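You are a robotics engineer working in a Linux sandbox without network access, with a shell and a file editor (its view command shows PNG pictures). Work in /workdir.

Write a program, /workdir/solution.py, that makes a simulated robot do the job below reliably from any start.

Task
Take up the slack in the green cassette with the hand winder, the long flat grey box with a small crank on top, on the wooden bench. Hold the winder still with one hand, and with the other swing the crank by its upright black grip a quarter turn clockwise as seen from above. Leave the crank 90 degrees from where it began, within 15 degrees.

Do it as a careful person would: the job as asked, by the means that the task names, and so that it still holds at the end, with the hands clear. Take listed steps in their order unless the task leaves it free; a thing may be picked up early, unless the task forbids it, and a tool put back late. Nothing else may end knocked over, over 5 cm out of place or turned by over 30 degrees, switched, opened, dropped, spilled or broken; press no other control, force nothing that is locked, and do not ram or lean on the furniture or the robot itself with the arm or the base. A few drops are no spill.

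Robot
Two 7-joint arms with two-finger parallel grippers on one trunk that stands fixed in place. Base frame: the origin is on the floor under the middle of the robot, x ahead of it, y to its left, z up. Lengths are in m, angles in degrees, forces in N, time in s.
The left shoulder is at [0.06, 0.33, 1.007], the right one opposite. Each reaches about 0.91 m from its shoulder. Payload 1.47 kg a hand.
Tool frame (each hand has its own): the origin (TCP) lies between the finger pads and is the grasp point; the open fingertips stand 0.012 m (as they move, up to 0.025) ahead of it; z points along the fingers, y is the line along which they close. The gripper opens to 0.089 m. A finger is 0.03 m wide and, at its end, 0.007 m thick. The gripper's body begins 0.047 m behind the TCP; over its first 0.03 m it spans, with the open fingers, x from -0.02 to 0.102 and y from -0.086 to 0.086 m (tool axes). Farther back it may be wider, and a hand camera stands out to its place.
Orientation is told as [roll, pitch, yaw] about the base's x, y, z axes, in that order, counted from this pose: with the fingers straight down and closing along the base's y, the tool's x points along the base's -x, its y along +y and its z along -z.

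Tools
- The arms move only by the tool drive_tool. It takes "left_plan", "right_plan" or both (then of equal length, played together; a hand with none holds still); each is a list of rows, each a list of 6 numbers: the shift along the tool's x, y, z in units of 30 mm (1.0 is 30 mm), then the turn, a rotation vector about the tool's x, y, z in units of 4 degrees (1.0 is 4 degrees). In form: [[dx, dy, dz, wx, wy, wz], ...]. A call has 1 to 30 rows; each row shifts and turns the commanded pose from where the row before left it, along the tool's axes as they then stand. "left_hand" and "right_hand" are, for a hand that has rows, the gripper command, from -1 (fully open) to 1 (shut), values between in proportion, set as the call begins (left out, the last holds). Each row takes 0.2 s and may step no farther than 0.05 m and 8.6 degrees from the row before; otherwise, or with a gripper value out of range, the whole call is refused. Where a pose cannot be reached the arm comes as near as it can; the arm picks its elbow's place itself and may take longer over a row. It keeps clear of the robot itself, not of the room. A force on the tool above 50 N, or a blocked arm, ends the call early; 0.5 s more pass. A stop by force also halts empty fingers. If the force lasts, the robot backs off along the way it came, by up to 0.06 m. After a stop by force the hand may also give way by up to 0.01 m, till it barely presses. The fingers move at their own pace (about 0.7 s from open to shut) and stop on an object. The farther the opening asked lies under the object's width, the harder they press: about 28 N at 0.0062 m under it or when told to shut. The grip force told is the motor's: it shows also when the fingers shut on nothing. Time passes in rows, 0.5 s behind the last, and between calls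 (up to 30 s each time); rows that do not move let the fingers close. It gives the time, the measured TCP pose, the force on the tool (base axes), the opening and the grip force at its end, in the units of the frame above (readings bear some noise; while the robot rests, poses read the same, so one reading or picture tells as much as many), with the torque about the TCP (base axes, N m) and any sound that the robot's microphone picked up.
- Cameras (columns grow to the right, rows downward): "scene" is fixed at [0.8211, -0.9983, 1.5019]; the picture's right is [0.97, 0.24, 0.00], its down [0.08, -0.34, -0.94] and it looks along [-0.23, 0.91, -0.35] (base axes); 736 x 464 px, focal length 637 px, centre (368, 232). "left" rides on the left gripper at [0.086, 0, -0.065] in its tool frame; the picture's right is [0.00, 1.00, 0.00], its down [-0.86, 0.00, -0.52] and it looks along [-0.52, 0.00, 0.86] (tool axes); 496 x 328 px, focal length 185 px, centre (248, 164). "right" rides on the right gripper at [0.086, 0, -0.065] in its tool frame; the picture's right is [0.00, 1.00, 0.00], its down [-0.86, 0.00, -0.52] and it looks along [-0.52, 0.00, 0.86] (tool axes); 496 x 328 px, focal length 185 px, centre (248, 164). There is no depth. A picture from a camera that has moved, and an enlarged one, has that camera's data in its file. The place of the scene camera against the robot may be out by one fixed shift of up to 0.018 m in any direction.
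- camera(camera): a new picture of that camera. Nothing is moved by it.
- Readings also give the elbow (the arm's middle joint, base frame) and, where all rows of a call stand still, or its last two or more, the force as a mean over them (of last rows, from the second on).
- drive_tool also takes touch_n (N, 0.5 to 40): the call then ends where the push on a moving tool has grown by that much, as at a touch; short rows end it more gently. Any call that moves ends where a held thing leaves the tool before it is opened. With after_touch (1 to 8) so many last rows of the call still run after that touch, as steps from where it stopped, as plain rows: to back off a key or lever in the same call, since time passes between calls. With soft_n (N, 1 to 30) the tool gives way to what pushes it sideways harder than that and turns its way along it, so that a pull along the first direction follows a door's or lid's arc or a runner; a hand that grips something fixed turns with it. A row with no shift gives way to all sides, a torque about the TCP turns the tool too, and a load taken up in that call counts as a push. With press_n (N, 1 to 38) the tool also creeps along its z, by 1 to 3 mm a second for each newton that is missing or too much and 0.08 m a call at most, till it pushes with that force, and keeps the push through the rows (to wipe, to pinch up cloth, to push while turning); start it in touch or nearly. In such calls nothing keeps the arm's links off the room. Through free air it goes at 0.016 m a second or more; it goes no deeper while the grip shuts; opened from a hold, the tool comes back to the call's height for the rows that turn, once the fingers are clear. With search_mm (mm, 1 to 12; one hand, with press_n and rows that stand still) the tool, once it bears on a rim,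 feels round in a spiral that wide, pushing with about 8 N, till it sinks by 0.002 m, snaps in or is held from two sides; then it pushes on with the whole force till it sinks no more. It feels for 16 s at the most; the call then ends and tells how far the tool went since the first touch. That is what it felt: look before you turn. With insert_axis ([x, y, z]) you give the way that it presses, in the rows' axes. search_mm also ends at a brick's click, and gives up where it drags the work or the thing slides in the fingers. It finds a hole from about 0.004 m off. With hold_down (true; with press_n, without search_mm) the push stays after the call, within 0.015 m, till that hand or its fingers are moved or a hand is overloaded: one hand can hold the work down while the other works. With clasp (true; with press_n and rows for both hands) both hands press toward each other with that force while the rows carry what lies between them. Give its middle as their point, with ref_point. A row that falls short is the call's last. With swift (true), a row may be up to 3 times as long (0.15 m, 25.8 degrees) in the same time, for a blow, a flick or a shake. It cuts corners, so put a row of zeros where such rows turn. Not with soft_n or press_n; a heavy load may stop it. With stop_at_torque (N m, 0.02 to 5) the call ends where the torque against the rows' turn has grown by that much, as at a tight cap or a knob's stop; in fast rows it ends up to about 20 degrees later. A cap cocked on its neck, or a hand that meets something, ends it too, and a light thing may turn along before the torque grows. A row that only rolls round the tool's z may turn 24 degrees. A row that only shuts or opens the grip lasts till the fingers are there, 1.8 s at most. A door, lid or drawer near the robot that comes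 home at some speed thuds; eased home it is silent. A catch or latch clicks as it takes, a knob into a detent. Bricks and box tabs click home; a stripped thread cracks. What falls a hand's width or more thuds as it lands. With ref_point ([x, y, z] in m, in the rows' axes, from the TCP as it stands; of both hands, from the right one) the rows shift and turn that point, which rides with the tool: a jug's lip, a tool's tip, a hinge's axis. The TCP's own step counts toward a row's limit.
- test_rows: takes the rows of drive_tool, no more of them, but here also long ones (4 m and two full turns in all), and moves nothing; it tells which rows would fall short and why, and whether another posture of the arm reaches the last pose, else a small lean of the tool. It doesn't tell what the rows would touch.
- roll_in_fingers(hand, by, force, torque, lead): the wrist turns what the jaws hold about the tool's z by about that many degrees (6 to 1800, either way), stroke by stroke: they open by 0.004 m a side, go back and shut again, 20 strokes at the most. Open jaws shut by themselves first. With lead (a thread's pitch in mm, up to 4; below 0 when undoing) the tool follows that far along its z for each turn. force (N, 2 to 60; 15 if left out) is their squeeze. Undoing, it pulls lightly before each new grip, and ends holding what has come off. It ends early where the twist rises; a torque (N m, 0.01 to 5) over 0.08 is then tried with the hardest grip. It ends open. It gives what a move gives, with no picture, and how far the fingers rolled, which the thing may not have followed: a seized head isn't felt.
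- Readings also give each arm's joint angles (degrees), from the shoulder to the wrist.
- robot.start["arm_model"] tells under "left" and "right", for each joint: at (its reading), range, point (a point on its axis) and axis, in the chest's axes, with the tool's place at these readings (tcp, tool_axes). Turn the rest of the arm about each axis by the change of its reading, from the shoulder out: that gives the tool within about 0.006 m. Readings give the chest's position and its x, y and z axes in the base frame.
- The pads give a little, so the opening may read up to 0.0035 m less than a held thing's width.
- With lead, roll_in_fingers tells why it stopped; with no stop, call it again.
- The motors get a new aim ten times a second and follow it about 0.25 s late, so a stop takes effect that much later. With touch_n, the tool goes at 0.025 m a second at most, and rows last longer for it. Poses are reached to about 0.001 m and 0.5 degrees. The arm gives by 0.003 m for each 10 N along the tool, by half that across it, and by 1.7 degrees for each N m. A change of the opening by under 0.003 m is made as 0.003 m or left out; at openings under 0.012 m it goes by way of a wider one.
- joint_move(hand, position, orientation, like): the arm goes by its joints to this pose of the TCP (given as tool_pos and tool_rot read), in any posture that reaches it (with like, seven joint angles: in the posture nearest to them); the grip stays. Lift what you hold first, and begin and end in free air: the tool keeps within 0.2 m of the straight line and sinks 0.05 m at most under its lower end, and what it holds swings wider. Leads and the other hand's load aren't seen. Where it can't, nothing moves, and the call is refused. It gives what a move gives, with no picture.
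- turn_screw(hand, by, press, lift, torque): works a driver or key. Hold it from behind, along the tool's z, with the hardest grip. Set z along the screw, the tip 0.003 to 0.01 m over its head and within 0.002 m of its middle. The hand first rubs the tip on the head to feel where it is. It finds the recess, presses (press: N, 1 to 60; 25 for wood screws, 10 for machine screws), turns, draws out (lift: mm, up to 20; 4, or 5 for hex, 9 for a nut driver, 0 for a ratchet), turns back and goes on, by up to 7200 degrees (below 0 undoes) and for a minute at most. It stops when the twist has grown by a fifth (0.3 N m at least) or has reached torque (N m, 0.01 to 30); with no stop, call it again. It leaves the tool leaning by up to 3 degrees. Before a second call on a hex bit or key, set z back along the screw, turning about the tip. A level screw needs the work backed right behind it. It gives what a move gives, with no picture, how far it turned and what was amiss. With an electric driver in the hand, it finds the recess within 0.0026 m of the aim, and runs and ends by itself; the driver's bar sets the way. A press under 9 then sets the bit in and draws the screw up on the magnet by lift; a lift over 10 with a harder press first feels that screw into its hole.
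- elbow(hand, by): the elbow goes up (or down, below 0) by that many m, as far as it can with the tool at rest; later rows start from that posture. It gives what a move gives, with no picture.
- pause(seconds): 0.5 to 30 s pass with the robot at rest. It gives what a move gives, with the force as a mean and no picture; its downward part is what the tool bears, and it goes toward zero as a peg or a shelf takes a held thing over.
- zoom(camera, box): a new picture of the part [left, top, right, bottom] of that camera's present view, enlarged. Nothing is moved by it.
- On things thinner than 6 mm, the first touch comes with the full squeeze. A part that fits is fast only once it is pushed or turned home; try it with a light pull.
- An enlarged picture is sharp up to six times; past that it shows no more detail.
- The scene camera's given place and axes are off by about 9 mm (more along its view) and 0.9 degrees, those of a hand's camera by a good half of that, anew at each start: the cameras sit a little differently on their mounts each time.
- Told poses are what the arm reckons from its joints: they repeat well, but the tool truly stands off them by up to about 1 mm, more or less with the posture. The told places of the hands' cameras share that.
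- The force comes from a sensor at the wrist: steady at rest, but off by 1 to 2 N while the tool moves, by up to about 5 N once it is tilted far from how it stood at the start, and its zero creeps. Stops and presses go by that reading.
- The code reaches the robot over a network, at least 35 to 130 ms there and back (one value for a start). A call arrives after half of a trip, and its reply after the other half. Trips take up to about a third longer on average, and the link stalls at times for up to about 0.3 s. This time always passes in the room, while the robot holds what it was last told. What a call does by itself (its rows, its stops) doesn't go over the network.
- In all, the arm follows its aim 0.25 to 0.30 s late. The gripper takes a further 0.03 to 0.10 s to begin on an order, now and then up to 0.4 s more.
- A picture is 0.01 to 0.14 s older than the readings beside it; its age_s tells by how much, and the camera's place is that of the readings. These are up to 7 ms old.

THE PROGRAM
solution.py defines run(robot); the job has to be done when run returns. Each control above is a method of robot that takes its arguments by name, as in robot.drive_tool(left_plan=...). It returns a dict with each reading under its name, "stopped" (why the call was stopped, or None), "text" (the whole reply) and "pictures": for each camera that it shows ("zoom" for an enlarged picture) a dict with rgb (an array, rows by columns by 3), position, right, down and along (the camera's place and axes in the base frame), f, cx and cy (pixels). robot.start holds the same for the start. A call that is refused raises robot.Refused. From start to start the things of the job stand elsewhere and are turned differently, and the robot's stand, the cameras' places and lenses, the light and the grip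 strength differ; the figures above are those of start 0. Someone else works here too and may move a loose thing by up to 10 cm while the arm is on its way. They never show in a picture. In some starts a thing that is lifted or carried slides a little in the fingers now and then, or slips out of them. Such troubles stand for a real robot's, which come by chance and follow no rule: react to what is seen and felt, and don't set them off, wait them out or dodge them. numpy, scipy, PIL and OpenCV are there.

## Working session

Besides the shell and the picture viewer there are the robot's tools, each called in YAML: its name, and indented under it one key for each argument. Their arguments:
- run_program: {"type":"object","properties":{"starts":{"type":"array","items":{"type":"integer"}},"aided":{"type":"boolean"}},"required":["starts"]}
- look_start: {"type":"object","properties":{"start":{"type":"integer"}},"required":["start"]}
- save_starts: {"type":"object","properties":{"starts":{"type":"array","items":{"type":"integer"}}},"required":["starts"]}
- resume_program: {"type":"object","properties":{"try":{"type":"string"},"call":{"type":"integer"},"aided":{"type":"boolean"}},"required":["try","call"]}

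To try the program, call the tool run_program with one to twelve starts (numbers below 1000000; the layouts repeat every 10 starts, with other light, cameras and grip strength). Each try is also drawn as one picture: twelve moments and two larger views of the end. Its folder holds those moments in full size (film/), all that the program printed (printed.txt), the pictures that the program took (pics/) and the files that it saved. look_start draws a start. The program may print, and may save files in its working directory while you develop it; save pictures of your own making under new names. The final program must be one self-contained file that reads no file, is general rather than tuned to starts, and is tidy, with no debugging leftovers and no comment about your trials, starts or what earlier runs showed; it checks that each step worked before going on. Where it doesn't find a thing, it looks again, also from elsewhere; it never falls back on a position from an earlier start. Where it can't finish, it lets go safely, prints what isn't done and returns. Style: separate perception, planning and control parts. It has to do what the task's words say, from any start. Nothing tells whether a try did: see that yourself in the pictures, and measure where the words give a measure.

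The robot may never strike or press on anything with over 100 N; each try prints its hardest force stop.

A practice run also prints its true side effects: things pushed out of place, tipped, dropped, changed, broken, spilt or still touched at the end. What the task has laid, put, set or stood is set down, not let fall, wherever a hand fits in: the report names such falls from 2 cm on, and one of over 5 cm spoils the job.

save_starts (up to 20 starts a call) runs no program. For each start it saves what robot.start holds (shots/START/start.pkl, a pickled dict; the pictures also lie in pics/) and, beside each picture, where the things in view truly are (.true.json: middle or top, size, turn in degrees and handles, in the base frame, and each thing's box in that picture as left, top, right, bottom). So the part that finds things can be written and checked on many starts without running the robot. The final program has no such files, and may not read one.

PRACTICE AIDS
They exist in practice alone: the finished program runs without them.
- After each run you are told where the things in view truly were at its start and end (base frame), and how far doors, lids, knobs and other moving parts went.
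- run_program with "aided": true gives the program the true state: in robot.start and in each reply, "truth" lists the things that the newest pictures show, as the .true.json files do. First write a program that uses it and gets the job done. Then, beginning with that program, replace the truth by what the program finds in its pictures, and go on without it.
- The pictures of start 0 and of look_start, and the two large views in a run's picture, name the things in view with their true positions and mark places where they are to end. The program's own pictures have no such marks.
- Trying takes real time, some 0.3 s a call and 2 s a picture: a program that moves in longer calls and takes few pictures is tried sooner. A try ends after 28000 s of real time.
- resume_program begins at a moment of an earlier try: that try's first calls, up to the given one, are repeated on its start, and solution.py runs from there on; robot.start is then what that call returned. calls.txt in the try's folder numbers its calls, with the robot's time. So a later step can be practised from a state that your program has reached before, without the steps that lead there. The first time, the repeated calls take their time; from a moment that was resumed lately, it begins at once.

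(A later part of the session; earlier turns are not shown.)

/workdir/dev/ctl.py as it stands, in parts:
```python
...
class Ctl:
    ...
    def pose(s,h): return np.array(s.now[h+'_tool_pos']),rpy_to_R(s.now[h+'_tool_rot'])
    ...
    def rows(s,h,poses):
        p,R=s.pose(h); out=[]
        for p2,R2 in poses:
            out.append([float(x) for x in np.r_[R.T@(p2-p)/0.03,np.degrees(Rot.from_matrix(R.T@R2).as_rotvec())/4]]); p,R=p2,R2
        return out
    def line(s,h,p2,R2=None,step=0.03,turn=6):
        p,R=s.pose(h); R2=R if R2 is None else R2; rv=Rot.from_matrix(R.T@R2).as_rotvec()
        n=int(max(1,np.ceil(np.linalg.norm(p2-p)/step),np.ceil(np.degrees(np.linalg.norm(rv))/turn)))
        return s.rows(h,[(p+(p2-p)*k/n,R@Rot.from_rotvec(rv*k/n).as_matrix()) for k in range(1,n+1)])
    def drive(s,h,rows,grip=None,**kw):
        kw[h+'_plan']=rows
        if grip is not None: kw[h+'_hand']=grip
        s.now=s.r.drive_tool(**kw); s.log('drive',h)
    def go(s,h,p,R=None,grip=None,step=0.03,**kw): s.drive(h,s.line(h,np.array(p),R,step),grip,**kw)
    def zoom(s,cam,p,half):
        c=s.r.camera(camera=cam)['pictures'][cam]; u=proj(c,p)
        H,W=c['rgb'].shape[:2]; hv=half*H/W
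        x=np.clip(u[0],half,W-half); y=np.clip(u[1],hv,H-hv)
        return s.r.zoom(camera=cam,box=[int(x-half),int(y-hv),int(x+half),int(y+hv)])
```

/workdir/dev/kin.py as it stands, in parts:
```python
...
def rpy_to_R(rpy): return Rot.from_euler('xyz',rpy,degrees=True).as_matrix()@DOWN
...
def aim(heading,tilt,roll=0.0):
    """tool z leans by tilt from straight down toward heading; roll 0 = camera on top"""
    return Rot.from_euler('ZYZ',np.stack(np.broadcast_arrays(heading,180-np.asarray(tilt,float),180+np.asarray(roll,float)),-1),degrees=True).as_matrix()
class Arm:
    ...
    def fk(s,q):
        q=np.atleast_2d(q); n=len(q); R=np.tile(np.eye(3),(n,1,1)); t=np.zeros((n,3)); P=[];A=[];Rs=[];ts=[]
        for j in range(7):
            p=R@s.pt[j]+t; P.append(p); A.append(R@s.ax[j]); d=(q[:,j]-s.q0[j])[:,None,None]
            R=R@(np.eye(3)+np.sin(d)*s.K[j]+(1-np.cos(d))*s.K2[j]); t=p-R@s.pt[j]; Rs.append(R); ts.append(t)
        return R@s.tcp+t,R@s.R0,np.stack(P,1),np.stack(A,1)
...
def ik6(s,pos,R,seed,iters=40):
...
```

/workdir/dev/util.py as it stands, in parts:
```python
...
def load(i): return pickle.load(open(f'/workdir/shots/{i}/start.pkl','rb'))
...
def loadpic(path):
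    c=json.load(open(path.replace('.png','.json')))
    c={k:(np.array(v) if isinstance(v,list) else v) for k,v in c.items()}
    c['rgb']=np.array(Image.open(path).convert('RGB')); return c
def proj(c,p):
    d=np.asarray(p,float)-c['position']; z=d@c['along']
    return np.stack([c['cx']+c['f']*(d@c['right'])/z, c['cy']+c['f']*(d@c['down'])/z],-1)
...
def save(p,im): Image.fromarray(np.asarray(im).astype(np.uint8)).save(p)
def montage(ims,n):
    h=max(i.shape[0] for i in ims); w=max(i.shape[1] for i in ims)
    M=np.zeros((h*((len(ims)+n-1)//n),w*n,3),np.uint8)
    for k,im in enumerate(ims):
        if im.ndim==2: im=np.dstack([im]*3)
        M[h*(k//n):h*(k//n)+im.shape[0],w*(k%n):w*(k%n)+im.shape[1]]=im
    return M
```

View /tmp/a.png

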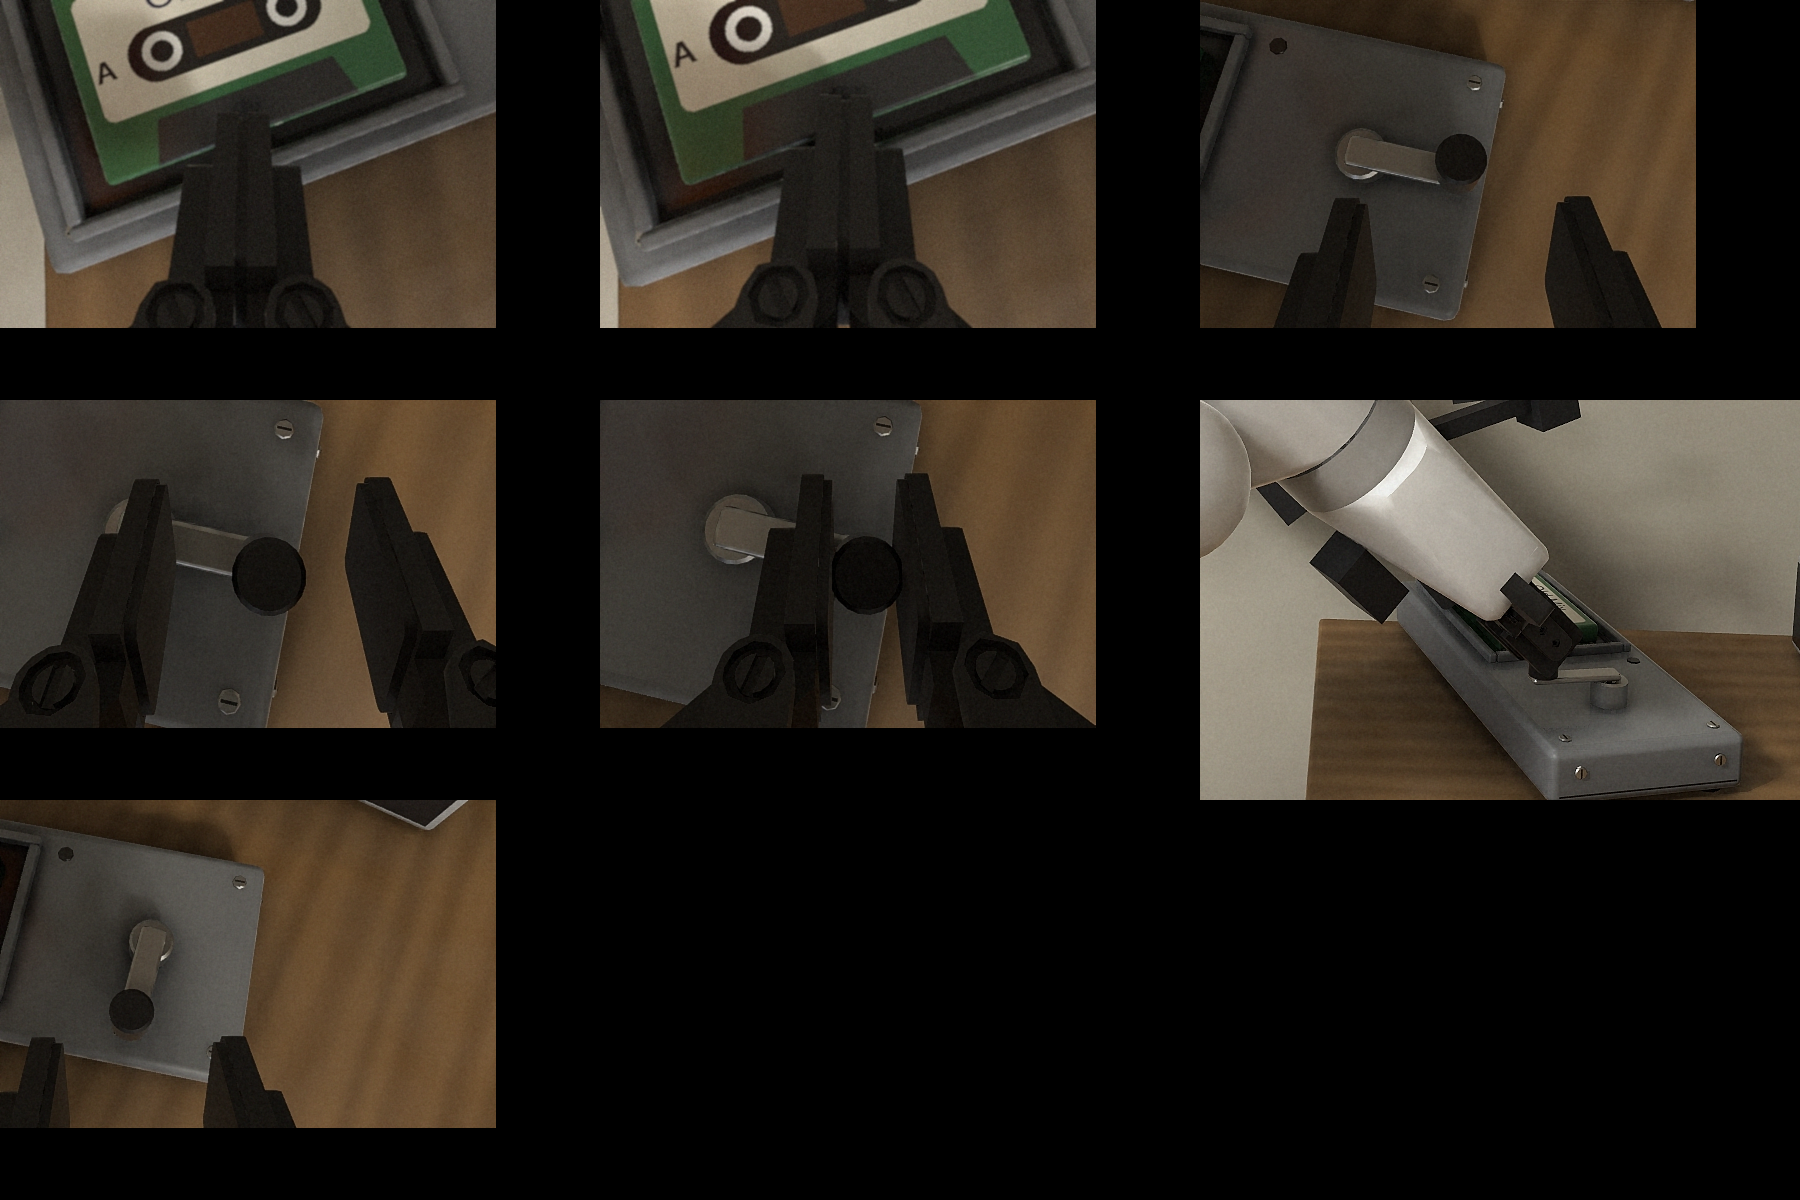

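```bash
cd /workdir; cat > solution.py <<'EOF'
import sys; sys.path.insert(0,'/workdir/dev')
from ctl import *
import balls
def rz(a): return Rot.from_euler('z',a,degrees=True).as_matrix()
def run(robot):
    c=Ctl(robot); T={t['name']:t for t in robot.start['truth']}
    w=np.array(T['hand winder']['centre']); w[2]=0.885; yaw=T['hand winder']['yaw']
    piv=np.array(T['winder crank']['pivot']); g=np.array(T['winder crank']['handles'][0])
    def jq(h,q):
        p,R,_,_=c.arm[h].fk(q); c.jm(h,p[0],R[0],q)
    def jm(h,p,R,seed):
        q,e=ik6(c.arm[h],p,R,np.radians(seed)); print(np.degrees(q),e); c.jm(h,p,R,q[0])
    def tr():
        for t in c.now['truth']:
            if t['name']=='hand winder': print('   W',t['centre'],t['yaw'],t['tilt'],c.now['left_force'],c.now['left_tool_pos'])
            if t['name']=='winder crank': print('   K',t['handles'],t['now'])
    hp=w+rz(yaw)@[-0.05,-0.0445,0.006]
    Rl=aim(-10,35); pl=hp-Rl@[-0.015,0,0.0245]
    Rr=aim(45,50); pr=np.r_[g[:2],0.934]-Rr[:,2]*0.005
    jm('right',pr+[-0.06,-0.06,0.1],Rr,[20,30,0,80,0,30,0])
    q=c.q('left').copy(); q[1]=np.radians(-5); q[2]=np.radians(-15); jq('left',q)
    jm('left',pl+[-0.03,0,0.08],Rl,[40,30,-55,100,20,20,0])
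    robot.camera(camera='left')
    c.go('left',pl+[0,0,0.02],Rl,grip=1)
    robot.camera(camera='left')
    c.go('left',pl+[0,0,-0.02],Rl,step=0.004,touch_n=3)
    print('contact', c.pose('left')[0]+Rl@[-0.015,0,0.0245],hp)
    c.drive('left',[[0]*6]*6,press_n=24,insert_axis=[float(x) for x in Rl.T@[0,0,-1]],hold_down=True)
    robot.camera(camera='left'); tr()
    robot.camera(camera='right')
    c.go('right',pr-Rr[:,2]*0.05,Rr,grip=0.2); 
    robot.camera(camera='right')
    c.go('right',pr,Rr,step=0.01,touch_n=4); 
    robot.camera(camera='right')
    for k in range(3):
        c.drive('right',[[0]*6]*5,grip=0.7); tr()
        p0,R0=c.pose('right')
        for a0 in (0,15):
            poses=[(piv+rz(-a)@(p0-piv),rz(-a)@R0) for a in np.arange(a0+3,a0+16,3)]
            c.drive('right',c.rows('right',poses)); tr()
        c.drive('right',[[0]*6]*3,grip=0.3); tr()
        robot.camera(camera='right')
        if k<2:
            gg=piv+rz(-30*(k+1))@(g-piv)
            c.go('right',np.r_[gg[:2],0.934]-Rr[:,2]*0.005,Rr); tr()
    c.go('right',c.pose('right')[0]-c.pose('right')[1][:,2]*0.04+[0,0,0.03]); tr()
    c.go('left',c.pose('left')[0]+[-0.02,0,0.06]); tr()
    robot.camera(camera='right');robot.camera(camera='left')
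EOF
```

```text
(no output)
```

run_program:
  starts: [9]
  aided: true

```text
start 9: the program ran to its end; ended at 47 s after 35 calls; force stops 0; side effects: none; picture: runs/008_start9/film.png
truly, at the start (base frame, m): hand winder middle [0.787, 0.171, 0.87], turned -75.0 degrees; winder crank middle [0.814, 0.073, 0.908], turned to -0.0 degrees (shut 0.0, open 360.0)
truly, at the end (base frame, m): hand winder middle [0.79, 0.171, 0.87], turned -75.0 degrees; winder crank middle [0.789, 0.088, 0.908], turned to 92.0 degrees (shut 0.0, open 360.0); old mix cassette middle [0.777, 0.219, 0.891], turned -75.0 degrees; master cassette middle [0.73, -0.13, 0.856], turned -88.0 degrees; deck stop button middle [1.0, 0.088, 0.923], slid to -0.0 (shut 0.0, open 0.003); deck forward button middle [1.0, 0.126, 0.923], slid to -0.0 (shut 0.0, open 0.003); deck rewind button middle [1.0, 0.164, 0.923], slid to -0.0 (shut 0.0, open 0.003); deck play button middle [1.0, 0.202, 0.923], slid to -0.0 (shut 0.0, open 0.003); deck record button middle [1.0, 0.24, 0.923], slid to -0.0 (shut 0.0, open 0.003); deck power switch middle [1.035, 0.042, 0.926], slid to 0.0 (shut 0.0, open 0.014); duplicator power switch middle [1.022, -0.123, 0.931], slid to 0.0 (shut 0.0, open 0.014); cassette deck middle [1.07, 0.13, 0.893], turned -90.0 degrees; blank cassette middle [0.74, -0.26, 0.856], turned -88.0 degrees; deck lid middle [1.105, 0.175, 0.94], turned to -0.0 degrees (shut 0.0, open 100.0)
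truly, parts that move: winder crank turns from 0 (shut) to 360 (open) degrees: -0 at the start, -0 to 92 on the way, 92 at the end; deck stop button slides from 0 (shut) to 3 (open) mm: -0 at the start, -0 to -0 on the way, -0 at the end; deck forward button slides from 0 (shut) to 3 (open) mm: -0 at the start, -0 to -0 on the way, -0 at the end; tape bench first drawer slides from 0 (shut) to 360 (open) mm: 0 at the start, 0 to 0 on the way, 0 at the end; deck rewind button slides from 0 (shut) to 3 (open) mm: -0 at the start, -0 to -0 on the way, -0 at the end; deck play button slides from 0 (shut) to 3 (open) mm: -0 at the start, -0 to -0 on the way, -0 at the end; deck level knob turns from 0 (shut) to 270 (open) degrees: 135 at the start, 135 to 135 on the way, 135 at the end; deck record button slides from 0 (shut) to 3 (open) mm: -0 at the start, -0 to -0 on the way, -0 at the end
64.6] F [-0.5, 2.7, 2.8] M [0.1, -0.04, -0.18] gap 0.0159 18.0 q [54.8, 56.0, -36.2, 71.5, 31.8, 13.0, 1.8] stop None
   W [0.79, 0.171, 0.87] -75.0 0 [-4.9, 0.8, 22.6] [0.7314, 0.2077, 0.9188]
   K [[0.783, 0.068, 0.924]] 63.2
drive 34.3 right [0.7767, 0.0655, 0.9369] [0.1, 49.9, -164.6] F [-3.9, 0.4, 2.8] M [-0.1, -0.05, -0.18] gap 0.0309 0.1 q [54.9, 55.7, -36.2, 71.9, 31.8, 12.7, 1.6] stop None
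   W [0.79, 0.171, 0.87] -75.0 0 [-4.5, 0.7, 22.6] [0.7314, 0.2077, 0.9188]
   K [[0.783, 0.068, 0.924]] 63.2
drive 36.2 right [0.7783, 0.0638, 0.9373] [0.5, 49.9, -134.8] F [-4.2, 0.2, 1.6] M [-0.15, -0.24, -0.37] gap 0.0309 0.1 q [25.5, 49.2, 4.9, 70.3, 38.2, 15.6, -50.7] stop None
   W [0.79, 0.171, 0.87] -75.0 0 [-4.6, 1.2, 22.4] [0.7314, 0.2077, 0.9188]
   K [[0.783, 0.068, 0.924]] 63.2
drive 38.1 right [0.7784, 0.0646, 0.9367] [0.5, 50.0, -134.9] F [-2.4, 0.9, 1.6] M [-0.11, -0.18, -0.39] gap 0.0159 18.0 q [25.5, 49.3, 5.0, 70.3, 38.2, 15.5, -50.8] stop None
   W [0.79, 0.171, 0.87] -75.0 0 [-4.7, 0.8, 22.6] [0.7314, 0.2077, 0.9188]
   K [[0.782, 0.069, 0.924]] 64.0
drive 39.7 right [0.7721, 0.0735, 0.9369] [0.1, 49.9, -150.1] F [1.1, 2.9, 2.1] M [-0.18, -0.19, -0.27] gap 0.0159 18.4 q [41.4, 49.8, -14.5, 73.3, 35.3, 9.5, -25.2] stop None
   W [0.79, 0.171, 0.87] -75.0 0 [-5.7, 0.9, 23.3] [0.7314, 0.2077, 0.9188]
   K [[0.777, 0.076, 0.924]] 78.5
drive 41.4 right [0.7682, 0.0831, 0.9371] [0.3, 49.9, -164.9] F [0.5, 2.7, 2.8] M [0.08, 0.07, -0.15] gap 0.0159 18.1 q [57.9, 57.3, -39.4, 70.8, 32.2, 14.3, 4.7] stop None
   W [0.79, 0.171, 0.87] -75.0 0 [-4.6, 0.7, 22.8] [0.7314, 0.2077, 0.9188]
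   K [[0.774, 0.085, 0.924]] 92.0
drive 43.7 right [0.7681, 0.083, 0.9369] [0.3, 49.9, -164.9] F [-4.0, 0.5, 2.7] M [-0.11, -0.05, -0.19] gap 0.0309 0.0 q [57.9, 57.3, -39.4, 70.8, 32.2, 14.2, 4.7] stop None
   W [0.79, 0.171, 0.87] -75.0 0 [-4.5, 0.7, 22.6] [0.7314, 0.2077, 0.9188]
   K [[0.774, 0.085, 0.924]] 92.0
drive 45.1 right [0.7367, 0.0746, 0.9922] [0.2, 49.9, -164.9] F [-4.1, 0.5, 2.8] M [-0.1, -0.06, -0.19] gap 0.0309 0.1 q [64.6, 47.4, -43.6, 80.7, 29.9, 15.5, 4.6] stop None
   W [0.79, 0.171, 0.87] -75.0 0 [-4.0, 0.1, 23.1] [0.7313, 0.2077, 0.9188]
   K [[0.774, 0.085, 0.924]] 92.0
drive 46.3 left [0.7093, 0.2078, 0.9588] [0.2, 35.2, 170.1] F [0.0, 1.0, 0.5] M [-0.12, 0.05, -0.07] gap 0.0 22.7 q [51.2, 24.5, -43.1, 108.3, 38.3, 21.4, -26.0] stop None
   W [0.79, 0.171, 0.87] -75.0 0 [0.0, 1.0, 0.5] [0.7093, 0.2078, 0.9588]
   K [[0.773, 0.085, 0.924]] 92.0
```

```bash
cd /workdir; d=$(ls -d runs/* | tail -1); sed -e 's/stop None//' $d/printed.txt | cut -c1-220 | head -45
```

```text
[[ 23.3305  31.3854   0.      82.4464  43.2914  24.3655 -54.9619]] [0.]
jm 2.6 right [0.7551, -0.0059, 1.0373] [0.2, 50.0, -134.9] F [-4.4, 0.3, 1.7] M [-0.15, -0.26, -0.42] gap 0.0888 0.0 q [22.4, 31.3, 1.3, 82.6, 42.1, 23.9, -54.3] 
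jm 3.9 left [0.3435, 0.0901, 1.1812] [13.6, 6.3, -6.9] F [-0.1, -0.2, 0.1] M [0.01, -0.02, -0.02] gap 0.0888 0.0 q [64.8, -5.0, -17.9, 85.1, -8.6, 113.0, -143.0] 
[[ 61.5357  22.1303 -55.     108.0111  35.9354  26.934  -23.4261]] [0.]
jm 7.1 left [0.6995, 0.2075, 0.9995] [0.0, 34.9, 169.9] F [0.2, 0.8, 0.6] M [-0.1, 0.09, -0.08] gap 0.0888 0.0 q [59.0, 20.9, -51.9, 108.2, 32.9, 26.2, -21.5] 
drive 8.5 left [0.73, 0.2091, 0.9406] [-0.1, 34.8, 169.8] F [0.2, 0.6, 0.8] M [-0.06, 0.08, -0.06] gap 0.0 22.7 q [47.5, 30.0, -40.9, 103.3, 43.1, 22.5, -29.2] 
drive 10.8 left [0.7288, 0.2076, 0.919] [-0.3, 35.2, 169.8] F [0.1, 0.9, 1.2] M [-0.1, 0.07, -0.06] gap 0.0 22.9 q [45.7, 31.2, -37.7, 104.4, 45.7, 19.1, -31.6] stop stopped in row 8 (left hand): the force on the tool ch
     ["stopped in row 8 (left hand): the force on the tool changed by as much as was asked; the commanded pose now lies on the row's line, as far along as the tool got"]
contact [0.7305 0.2073 0.8903] [0.7311 0.2078 0.891 ]
drive 12.7 left [0.7305, 0.2078, 0.9186] [0.0, 36.4, 170.0] F [-6.8, 0.9, 23.1] M [-0.05, 0.21, -0.11] gap 0.0 21.8 q [44.4, 31.1, -35.9, 104.6, 47.2, 17.4, -33.2] 
   W [0.789, 0.171, 0.87] -75.0 0 [-6.8, 0.9, 23.1] [0.7305, 0.2078, 0.9186]
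   K [[0.82, 0.057, 0.924]] -0.0
drive 15.0 right [0.7888, 0.027, 0.9695] [-0.1, 49.9, -135.1] F [-4.1, 0.5, 1.7] M [-0.17, -0.23, -0.4] gap 0.0351 0.0 q [23.1, 45.3, 2.9, 71.0, 41.3, 21.0, -54.0] 
drive 17.8 right [0.8155, 0.0544, 0.9366] [-0.1, 49.8, -135.0] F [-4.1, 0.4, 2.0] M [-0.18, -0.22, -0.39] gap 0.0351 0.1 q [25.2, 57.5, 0.9, 55.5, 37.8, 23.6, -48.7] 
drive 19.8 right [0.8157, 0.0528, 0.9384] [0.2, 50.0, -135.1] F [-3.1, -1.9, 2.5] M [-0.12, -0.43, -0.42] gap 0.0159 18.0 q [25.2, 57.1, 0.8, 56.2, 37.9, 23.0, -48.8] 
   W [0.789, 0.171, 0.87] -75.0 0 [-6.1, 1.1, 23.1] [0.7309, 0.2079, 0.9186]
   K [[0.82, 0.057, 0.924]] 1.4
drive 21.5 right [0.8052, 0.0528, 0.9383] [0.0, 50.0, -150.2] F [-3.2, -1.1, 3.4] M [-0.14, 0.01, -0.34] gap 0.0159 18.4 q [37.0, 54.3, -13.9, 64.8, 36.0, 13.6, -27.3] 
   W [0.79, 0.171, 0.87] -75.0 0 [-5.3, 1.0, 22.7] [0.731, 0.208, 0.9186]
   K [[0.81, 0.056, 0.924]] 16.2
drive 23.3 right [0.7939, 0.0561, 0.9384] [-0.1, 50.2, -165.2] F [-4.1, 0.6, 4.5] M [-0.15, -0.02, -0.23] gap 0.0159 18.1 q [52.3, 57.9, -36.2, 67.7, 33.0, 14.3, 0.8] 
   W [0.79, 0.171, 0.87] -75.0 0 [-5.1, 0.8, 22.5] [0.731, 0.208, 0.9186]
   K [[0.799, 0.058, 0.924]] 32.8
drive 25.6 right [0.7937, 0.0557, 0.9376] [0.0, 50.3, -165.2] F [-4.0, 0.3, 2.4] M [-0.07, -0.09, -0.17] gap 0.0309 0.1 q [52.3, 57.9, -36.1, 67.9, 33.0, 14.1, 0.7] 
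   W [0.79, 0.171, 0.87] -75.0 0 [-5.3, 0.9, 22.9] [0.731, 0.208, 0.9186]
   K [[0.799, 0.058, 0.924]] 32.7
drive 27.6 right [0.7945, 0.0553, 0.9364] [0.1, 49.9, -134.9] F [-4.4, 0.8, 1.9] M [-0.22, -0.24, -0.42] gap 0.0309 0.0 q [23.8, 51.9, 5.4, 65.6, 36.8, 18.3, -50.4] 
   W [0.79, 0.171, 0.87] -75.0 0 [-5.7, 1.1, 23.0] [0.731, 0.208, 0.9186]
   K [[0.799, 0.058, 0.924]] 32.7
drive 29.5 right [0.7952, 0.0539, 0.9366] [0.2, 49.9, -134.8] F [-2.2, 1.5, 2.0] M [-0.13, -0.27, -0.45] gap 0.0159 17.9 q [23.7, 52.0, 5.3, 65.5, 36.7, 18.4, -50.5] 
   W [0.79, 0.171, 0.87] -75.0 0 [-5.6, 0.9, 22.9] [0.731, 0.208, 0.9186]
   K [[0.799, 0.058, 0.924]] 33.6
drive 31.1 right [0.7856, 0.0593, 0.9364] [0.0, 49.7, -150.0] F [-2.7, 1.6, 2.2] M [-0.12, -0.07, -0.31] gap 0.0159 18.0 q [38.1, 50.6, -12.3, 71.2, 34.4, 10.6, -26.6] 
   W [0.79, 0.171, 0.87] -75.0 0 [-5.1, 0.9, 22.7] [0.7313, 0.2079, 0.9188]
   K [[0.79, 0.062, 0.924]] 48.5
drive 32.8 right [0.7775, 0.0666, 0.9367] [0.1, 49.9, -164.6] F [-0.5, 2.7, 2.8] M [0.1, -0.04, -0.18] gap 0.0159 18.0 q [54.8, 56.0, -36.2, 71.5, 31.8, 13.0, 1.8] 
   W [0.79, 0.171, 0.87] -75.0 0 [-4.9, 0.8, 22.6] [0.7314, 0.2077, 0.9188]
   K [[0.783, 0.068, 0.924]] 63.2
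drive 34.3 right [0.7767, 0.0655, 0.9369] [0.1, 49.9, -164.6] F [-3.9, 0.4, 2.8] M [-0.1, -0.05, -0.18] gap 0.0309 0.1 q [54.9, 55.7, -36.2, 71.9, 31.8, 12.7, 1.6] 
   W [0.79, 0.171, 0.87] -75.0 0 [-4.5, 0.7, 22.6] [0.7314, 0.2077, 0.9188]
   K [[0.783, 0.068, 0.924]] 63.2
drive 36.2 right [0.7783, 0.0638, 0.9373] [0.5, 49.9, -134.8] F [-4.2, 0.2, 1.6] M [-0.15, -0.24, -0.37] gap 0.0309 0.1 q [25.5, 49.2, 4.9, 70.3, 38.2, 15.6, -50.7] 
   W [0.79, 0.171, 0.87] -75.0 0 [-4.6, 1.2, 22.4] [0.7314, 0.2077, 0.9188]
   K [[0.783, 0.068, 0.924]] 63.2
drive 38.1 right [0.7784, 0.0646, 0.9367] [0.5, 50.0, -134.9] F [-2.4, 0.9, 1.6] M [-0.11, -0.18, -0.39] gap 0.0159 18.0 q [25.5, 49.3, 5.0, 70.3, 38.2, 15.5, -50.8] 
```

save_starts:
  starts: [20,21,22,23,24,25,26,27,28,29,30,31,32,33,34,35,36,37,38,39]

```text
shots/20: start.pkl, pics/000_scene.true.json, pics/000_right.true.json, pics/000_left.true.json
shots/21: start.pkl, pics/000_scene.true.json, pics/000_right.true.json, pics/000_left.true.json
shots/22: start.pkl, pics/000_scene.true.json, pics/000_right.true.json, pics/000_left.true.json
shots/23: start.pkl, pics/000_scene.true.json, pics/000_right.true.json, pics/000_left.true.json
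shots/24: start.pkl, pics/000_scene.true.json, pics/000_right.true.json, pics/000_left.true.json
shots/25: start.pkl, pics/000_scene.true.json, pics/000_right.true.json, pics/000_left.true.json
shots/26: start.pkl, pics/000_scene.true.json, pics/000_right.true.json, pics/000_left.true.json
shots/27: start.pkl, pics/000_scene.true.json, pics/000_right.true.json, pics/000_left.true.json
shots/28: start.pkl, pics/000_scene.true.json, pics/000_right.true.json, pics/000_left.true.json
shots/29: start.pkl, pics/000_scene.true.json, pics/000_right.true.json, pics/000_left.true.json
shots/30: start.pkl, pics/000_scene.true.json, pics/000_right.true.json, pics/000_left.true.json
shots/31: start.pkl, pics/000_scene.true.json, pics/000_right.true.json, pics/000_left.true.json
shots/32: start.pkl, pics/000_scene.true.json, pics/000_right.true.json, pics/000_left.true.json
shots/33: start.pkl, pics/000_scene.true.json, pics/000_right.true.json, pics/000_left.true.json
shots/34: start.pkl, pics/000_scene.true.json, pics/000_right.true.json, pics/000_left.true.json
shots/35: start.pkl, pics/000_scene.true.json, pics/000_right.true.json, pics/000_left.true.json
shots/36: start.pkl, pics/000_scene.true.json, pics/000_right.true.json, pics/000_left.true.json
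shots/37: start.pkl, pics/000_scene.true.json, pics/000_right.true.json, pics/000_left.true.json
shots/38: start.pkl, pics/000_scene.true.json, pics/000_right.true.json, pics/000_left.true.json
shots/39: start.pkl, pics/000_scene.true.json, pics/000_right.true.json, pics/000_left.true.json
```

save_starts:
  starts: [40,41,42,43,44,45,46,47,48,49,50,51,52,53,54,55,56,57,58,59]

```text
shots/40: start.pkl, pics/000_scene.true.json, pics/000_right.true.json, pics/000_left.true.json
shots/41: start.pkl, pics/000_scene.true.json, pics/000_right.true.json, pics/000_left.true.json
shots/42: start.pkl, pics/000_scene.true.json, pics/000_right.true.json, pics/000_left.true.json
shots/43: start.pkl, pics/000_scene.true.json, pics/000_right.true.json, pics/000_left.true.json
shots/44: start.pkl, pics/000_scene.true.json, pics/000_right.true.json, pics/000_left.true.json
shots/45: start.pkl, pics/000_scene.true.json, pics/000_right.true.json, pics/000_left.true.json
shots/46: start.pkl, pics/000_scene.true.json, pics/000_right.true.json, pics/000_left.true.json
shots/47: start.pkl, pics/000_scene.true.json, pics/000_right.true.json, pics/000_left.true.json
shots/48: start.pkl, pics/000_scene.true.json, pics/000_right.true.json, pics/000_left.true.json
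shots/49: start.pkl, pics/000_scene.true.json, pics/000_right.true.json, pics/000_left.true.json
shots/50: start.pkl, pics/000_scene.true.json, pics/000_right.true.json, pics/000_left.true.json
shots/51: start.pkl, pics/000_scene.true.json, pics/000_right.true.json, pics/000_left.true.json
shots/52: start.pkl, pics/000_scene.true.json, pics/000_right.true.json, pics/000_left.true.json
shots/53: start.pkl, pics/000_scene.true.json, pics/000_right.true.json, pics/000_left.true.json
shots/54: start.pkl, pics/000_scene.true.json, pics/000_right.true.json, pics/000_left.true.json
shots/55: start.pkl, pics/000_scene.true.json, pics/000_right.true.json, pics/000_left.true.json
shots/56: start.pkl, pics/000_scene.true.json, pics/000_right.true.json, pics/000_left.true.json
shots/57: start.pkl, pics/000_scene.true.json, pics/000_right.true.json, pics/000_left.true.json
shots/58: start.pkl, pics/000_scene.true.json, pics/000_right.true.json, pics/000_left.true.json
shots/59: start.pkl, pics/000_scene.true.json, pics/000_right.true.json, pics/000_left.true.json
```

save_starts:
  starts: [60,61,62,63,64,65,66,67,68,69,70,71,72,73,74,75,76,77,78,79]

```text
shots/60: start.pkl, pics/000_scene.true.json, pics/000_right.true.json, pics/000_left.true.json
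shots/61: start.pkl, pics/000_scene.true.json, pics/000_right.true.json, pics/000_left.true.json
shots/62: start.pkl, pics/000_scene.true.json, pics/000_right.true.json, pics/000_left.true.json
shots/63: start.pkl, pics/000_scene.true.json, pics/000_right.true.json, pics/000_left.true.json
shots/64: start.pkl, pics/000_scene.true.json, pics/000_right.true.json, pics/000_left.true.json
shots/65: start.pkl, pics/000_scene.true.json, pics/000_right.true.json, pics/000_left.true.json
shots/66: start.pkl, pics/000_scene.true.json, pics/000_right.true.json, pics/000_left.true.json
shots/67: start.pkl, pics/000_scene.true.json, pics/000_right.true.json, pics/000_left.true.json
shots/68: start.pkl, pics/000_scene.true.json, pics/000_right.true.json, pics/000_left.true.json
shots/69: start.pkl, pics/000_scene.true.json, pics/000_right.true.json, pics/000_left.true.json
shots/70: start.pkl, pics/000_scene.true.json, pics/000_right.true.json, pics/000_left.true.json
shots/71: start.pkl, pics/000_scene.true.json, pics/000_right.true.json, pics/000_left.true.json
shots/72: start.pkl, pics/000_scene.true.json, pics/000_right.true.json, pics/000_left.true.json
shots/73: start.pkl, pics/000_scene.true.json, pics/000_right.true.json, pics/000_left.true.json
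shots/74: start.pkl, pics/000_scene.true.json, pics/000_right.true.json, pics/000_left.true.json
shots/75: start.pkl, pics/000_scene.true.json, pics/000_right.true.json, pics/000_left.true.json
shots/76: start.pkl, pics/000_scene.true.json, pics/000_right.true.json, pics/000_left.true.json
shots/77: start.pkl, pics/000_scene.true.json, pics/000_right.true.json, pics/000_left.true.json
shots/78: start.pkl, pics/000_scene.true.json, pics/000_right.true.json, pics/000_left.true.json
shots/79: start.pkl, pics/000_scene.true.json, pics/000_right.true.json, pics/000_left.true.json
```

```bash
cd /workdir; cat > solution.py <<'EOF'
import sys; sys.path.insert(0,'/workdir/dev')
from ctl import *
def run(robot):
    c=Ctl(robot)
    robot.zoom(camera='left',box=[300,190,500-4,320])
    robot.zoom(camera='left',box=[310,195,400,255])
    for g in (0.2,1.0):
        c.drive('left',[[0]*6]*6,grip=g)
        robot.camera(camera='left')
        robot.zoom(camera='left',box=[148,170,348,302])
EOF
```

```text
(no output)
```

run_program:
  starts: [4]
  aided: true

```text
start 4: the program ran to its end; ended at 5 s after 8 calls; force stops 0; side effects: none; picture: runs/012_start4/film.png
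truly, at the start (base frame, m): hand winder middle [0.612, -0.368, 0.87], turned -148.0 degrees; winder crank middle [0.525, -0.422, 0.908], turned to -0.0 degrees (shut 0.0, open 360.0); master cassette middle [0.389, -0.573, 0.856], turned -133.0 degrees; blank cassette middle [0.304, -0.672, 0.856], turned -133.0 degrees; old mix cassette middle [0.654, -0.342, 0.891], turned -148.0 degrees
truly, at the end (base frame, m): hand winder middle [0.612, -0.368, 0.87], turned -148.0 degrees; winder crank middle [0.525, -0.422, 0.908], turned to -0.0 degrees (shut 0.0, open 360.0); master cassette middle [0.389, -0.573, 0.856], turned -133.0 degrees; blank cassette middle [0.304, -0.672, 0.856], turned -133.0 degrees; old mix cassette middle [0.654, -0.342, 0.891], turned -148.0 degrees
truly, parts that move: winder crank turns from 0 (shut) to 360 (open) degrees: -0 at the start, -0 to -0 on the way, -0 at the end
drive 2.5 left [0.3161, -0.053, 1.1554] [0.0, 0.0, 0.0] F [-0.1, 0.0, 0.0] M [0.0, -0.01, 0.0] gap 0.036 0.1 q [52.4, -0.8, 3.8, 86.8, 0.0, 94.0, -123.8] stop None
drive 4.8 left [0.3161, -0.053, 1.1553] [0.0, 0.0, 0.0] F [0.1, 0.1, -0.1] M [-0.01, 0.01, 0.0] gap 0.0 22.6 q [52.4, -0.8, 3.8, 86.8, 0.0, 94.0, -123.8] stop None
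```

```bash
cd /workdir; d=$(ls -d runs/* | tail -1); cd dev; python3 -c "
from util import *; import glob
from kin import *
fs=sorted(glob.glob('../$d/pics/*zoom.png')); s=load(4); p=np.array(s['left_tool_pos']); R=rpy_to_R(s['left_tool_rot'])
ims=[]
for f,(h,tip) in zip(fs,((0.0444,0.012),(0.0444,0.012),(0.0176,0.0235),(0,0.0245))):
    c=loadpic(f); im=cv2.resize((255*(c['rgb']/255.)**0.5).astype(np.uint8),None,fx=1.6,fy=1.6,interpolation=cv2.INTER_CUBIC)
    for sg in (1,-1):
        B=np.array([(x,sg*(h+y),z) for x in (-.015,.015) for y in (0,.007) for z in (tip,tip-.035)])
        u=(proj(c,p+B@R.T)*1.6).astype(int)
        for i in range(8):
            for j in range(i):
                if bin(i^j).count('1')==1: cv2.line(im,tuple(u[i]),tuple(u[j]),(255,0,0),1)
    ims.append(im)
save('/tmp/a.png',montage(ims,2))"
```

```text
(no output)
```

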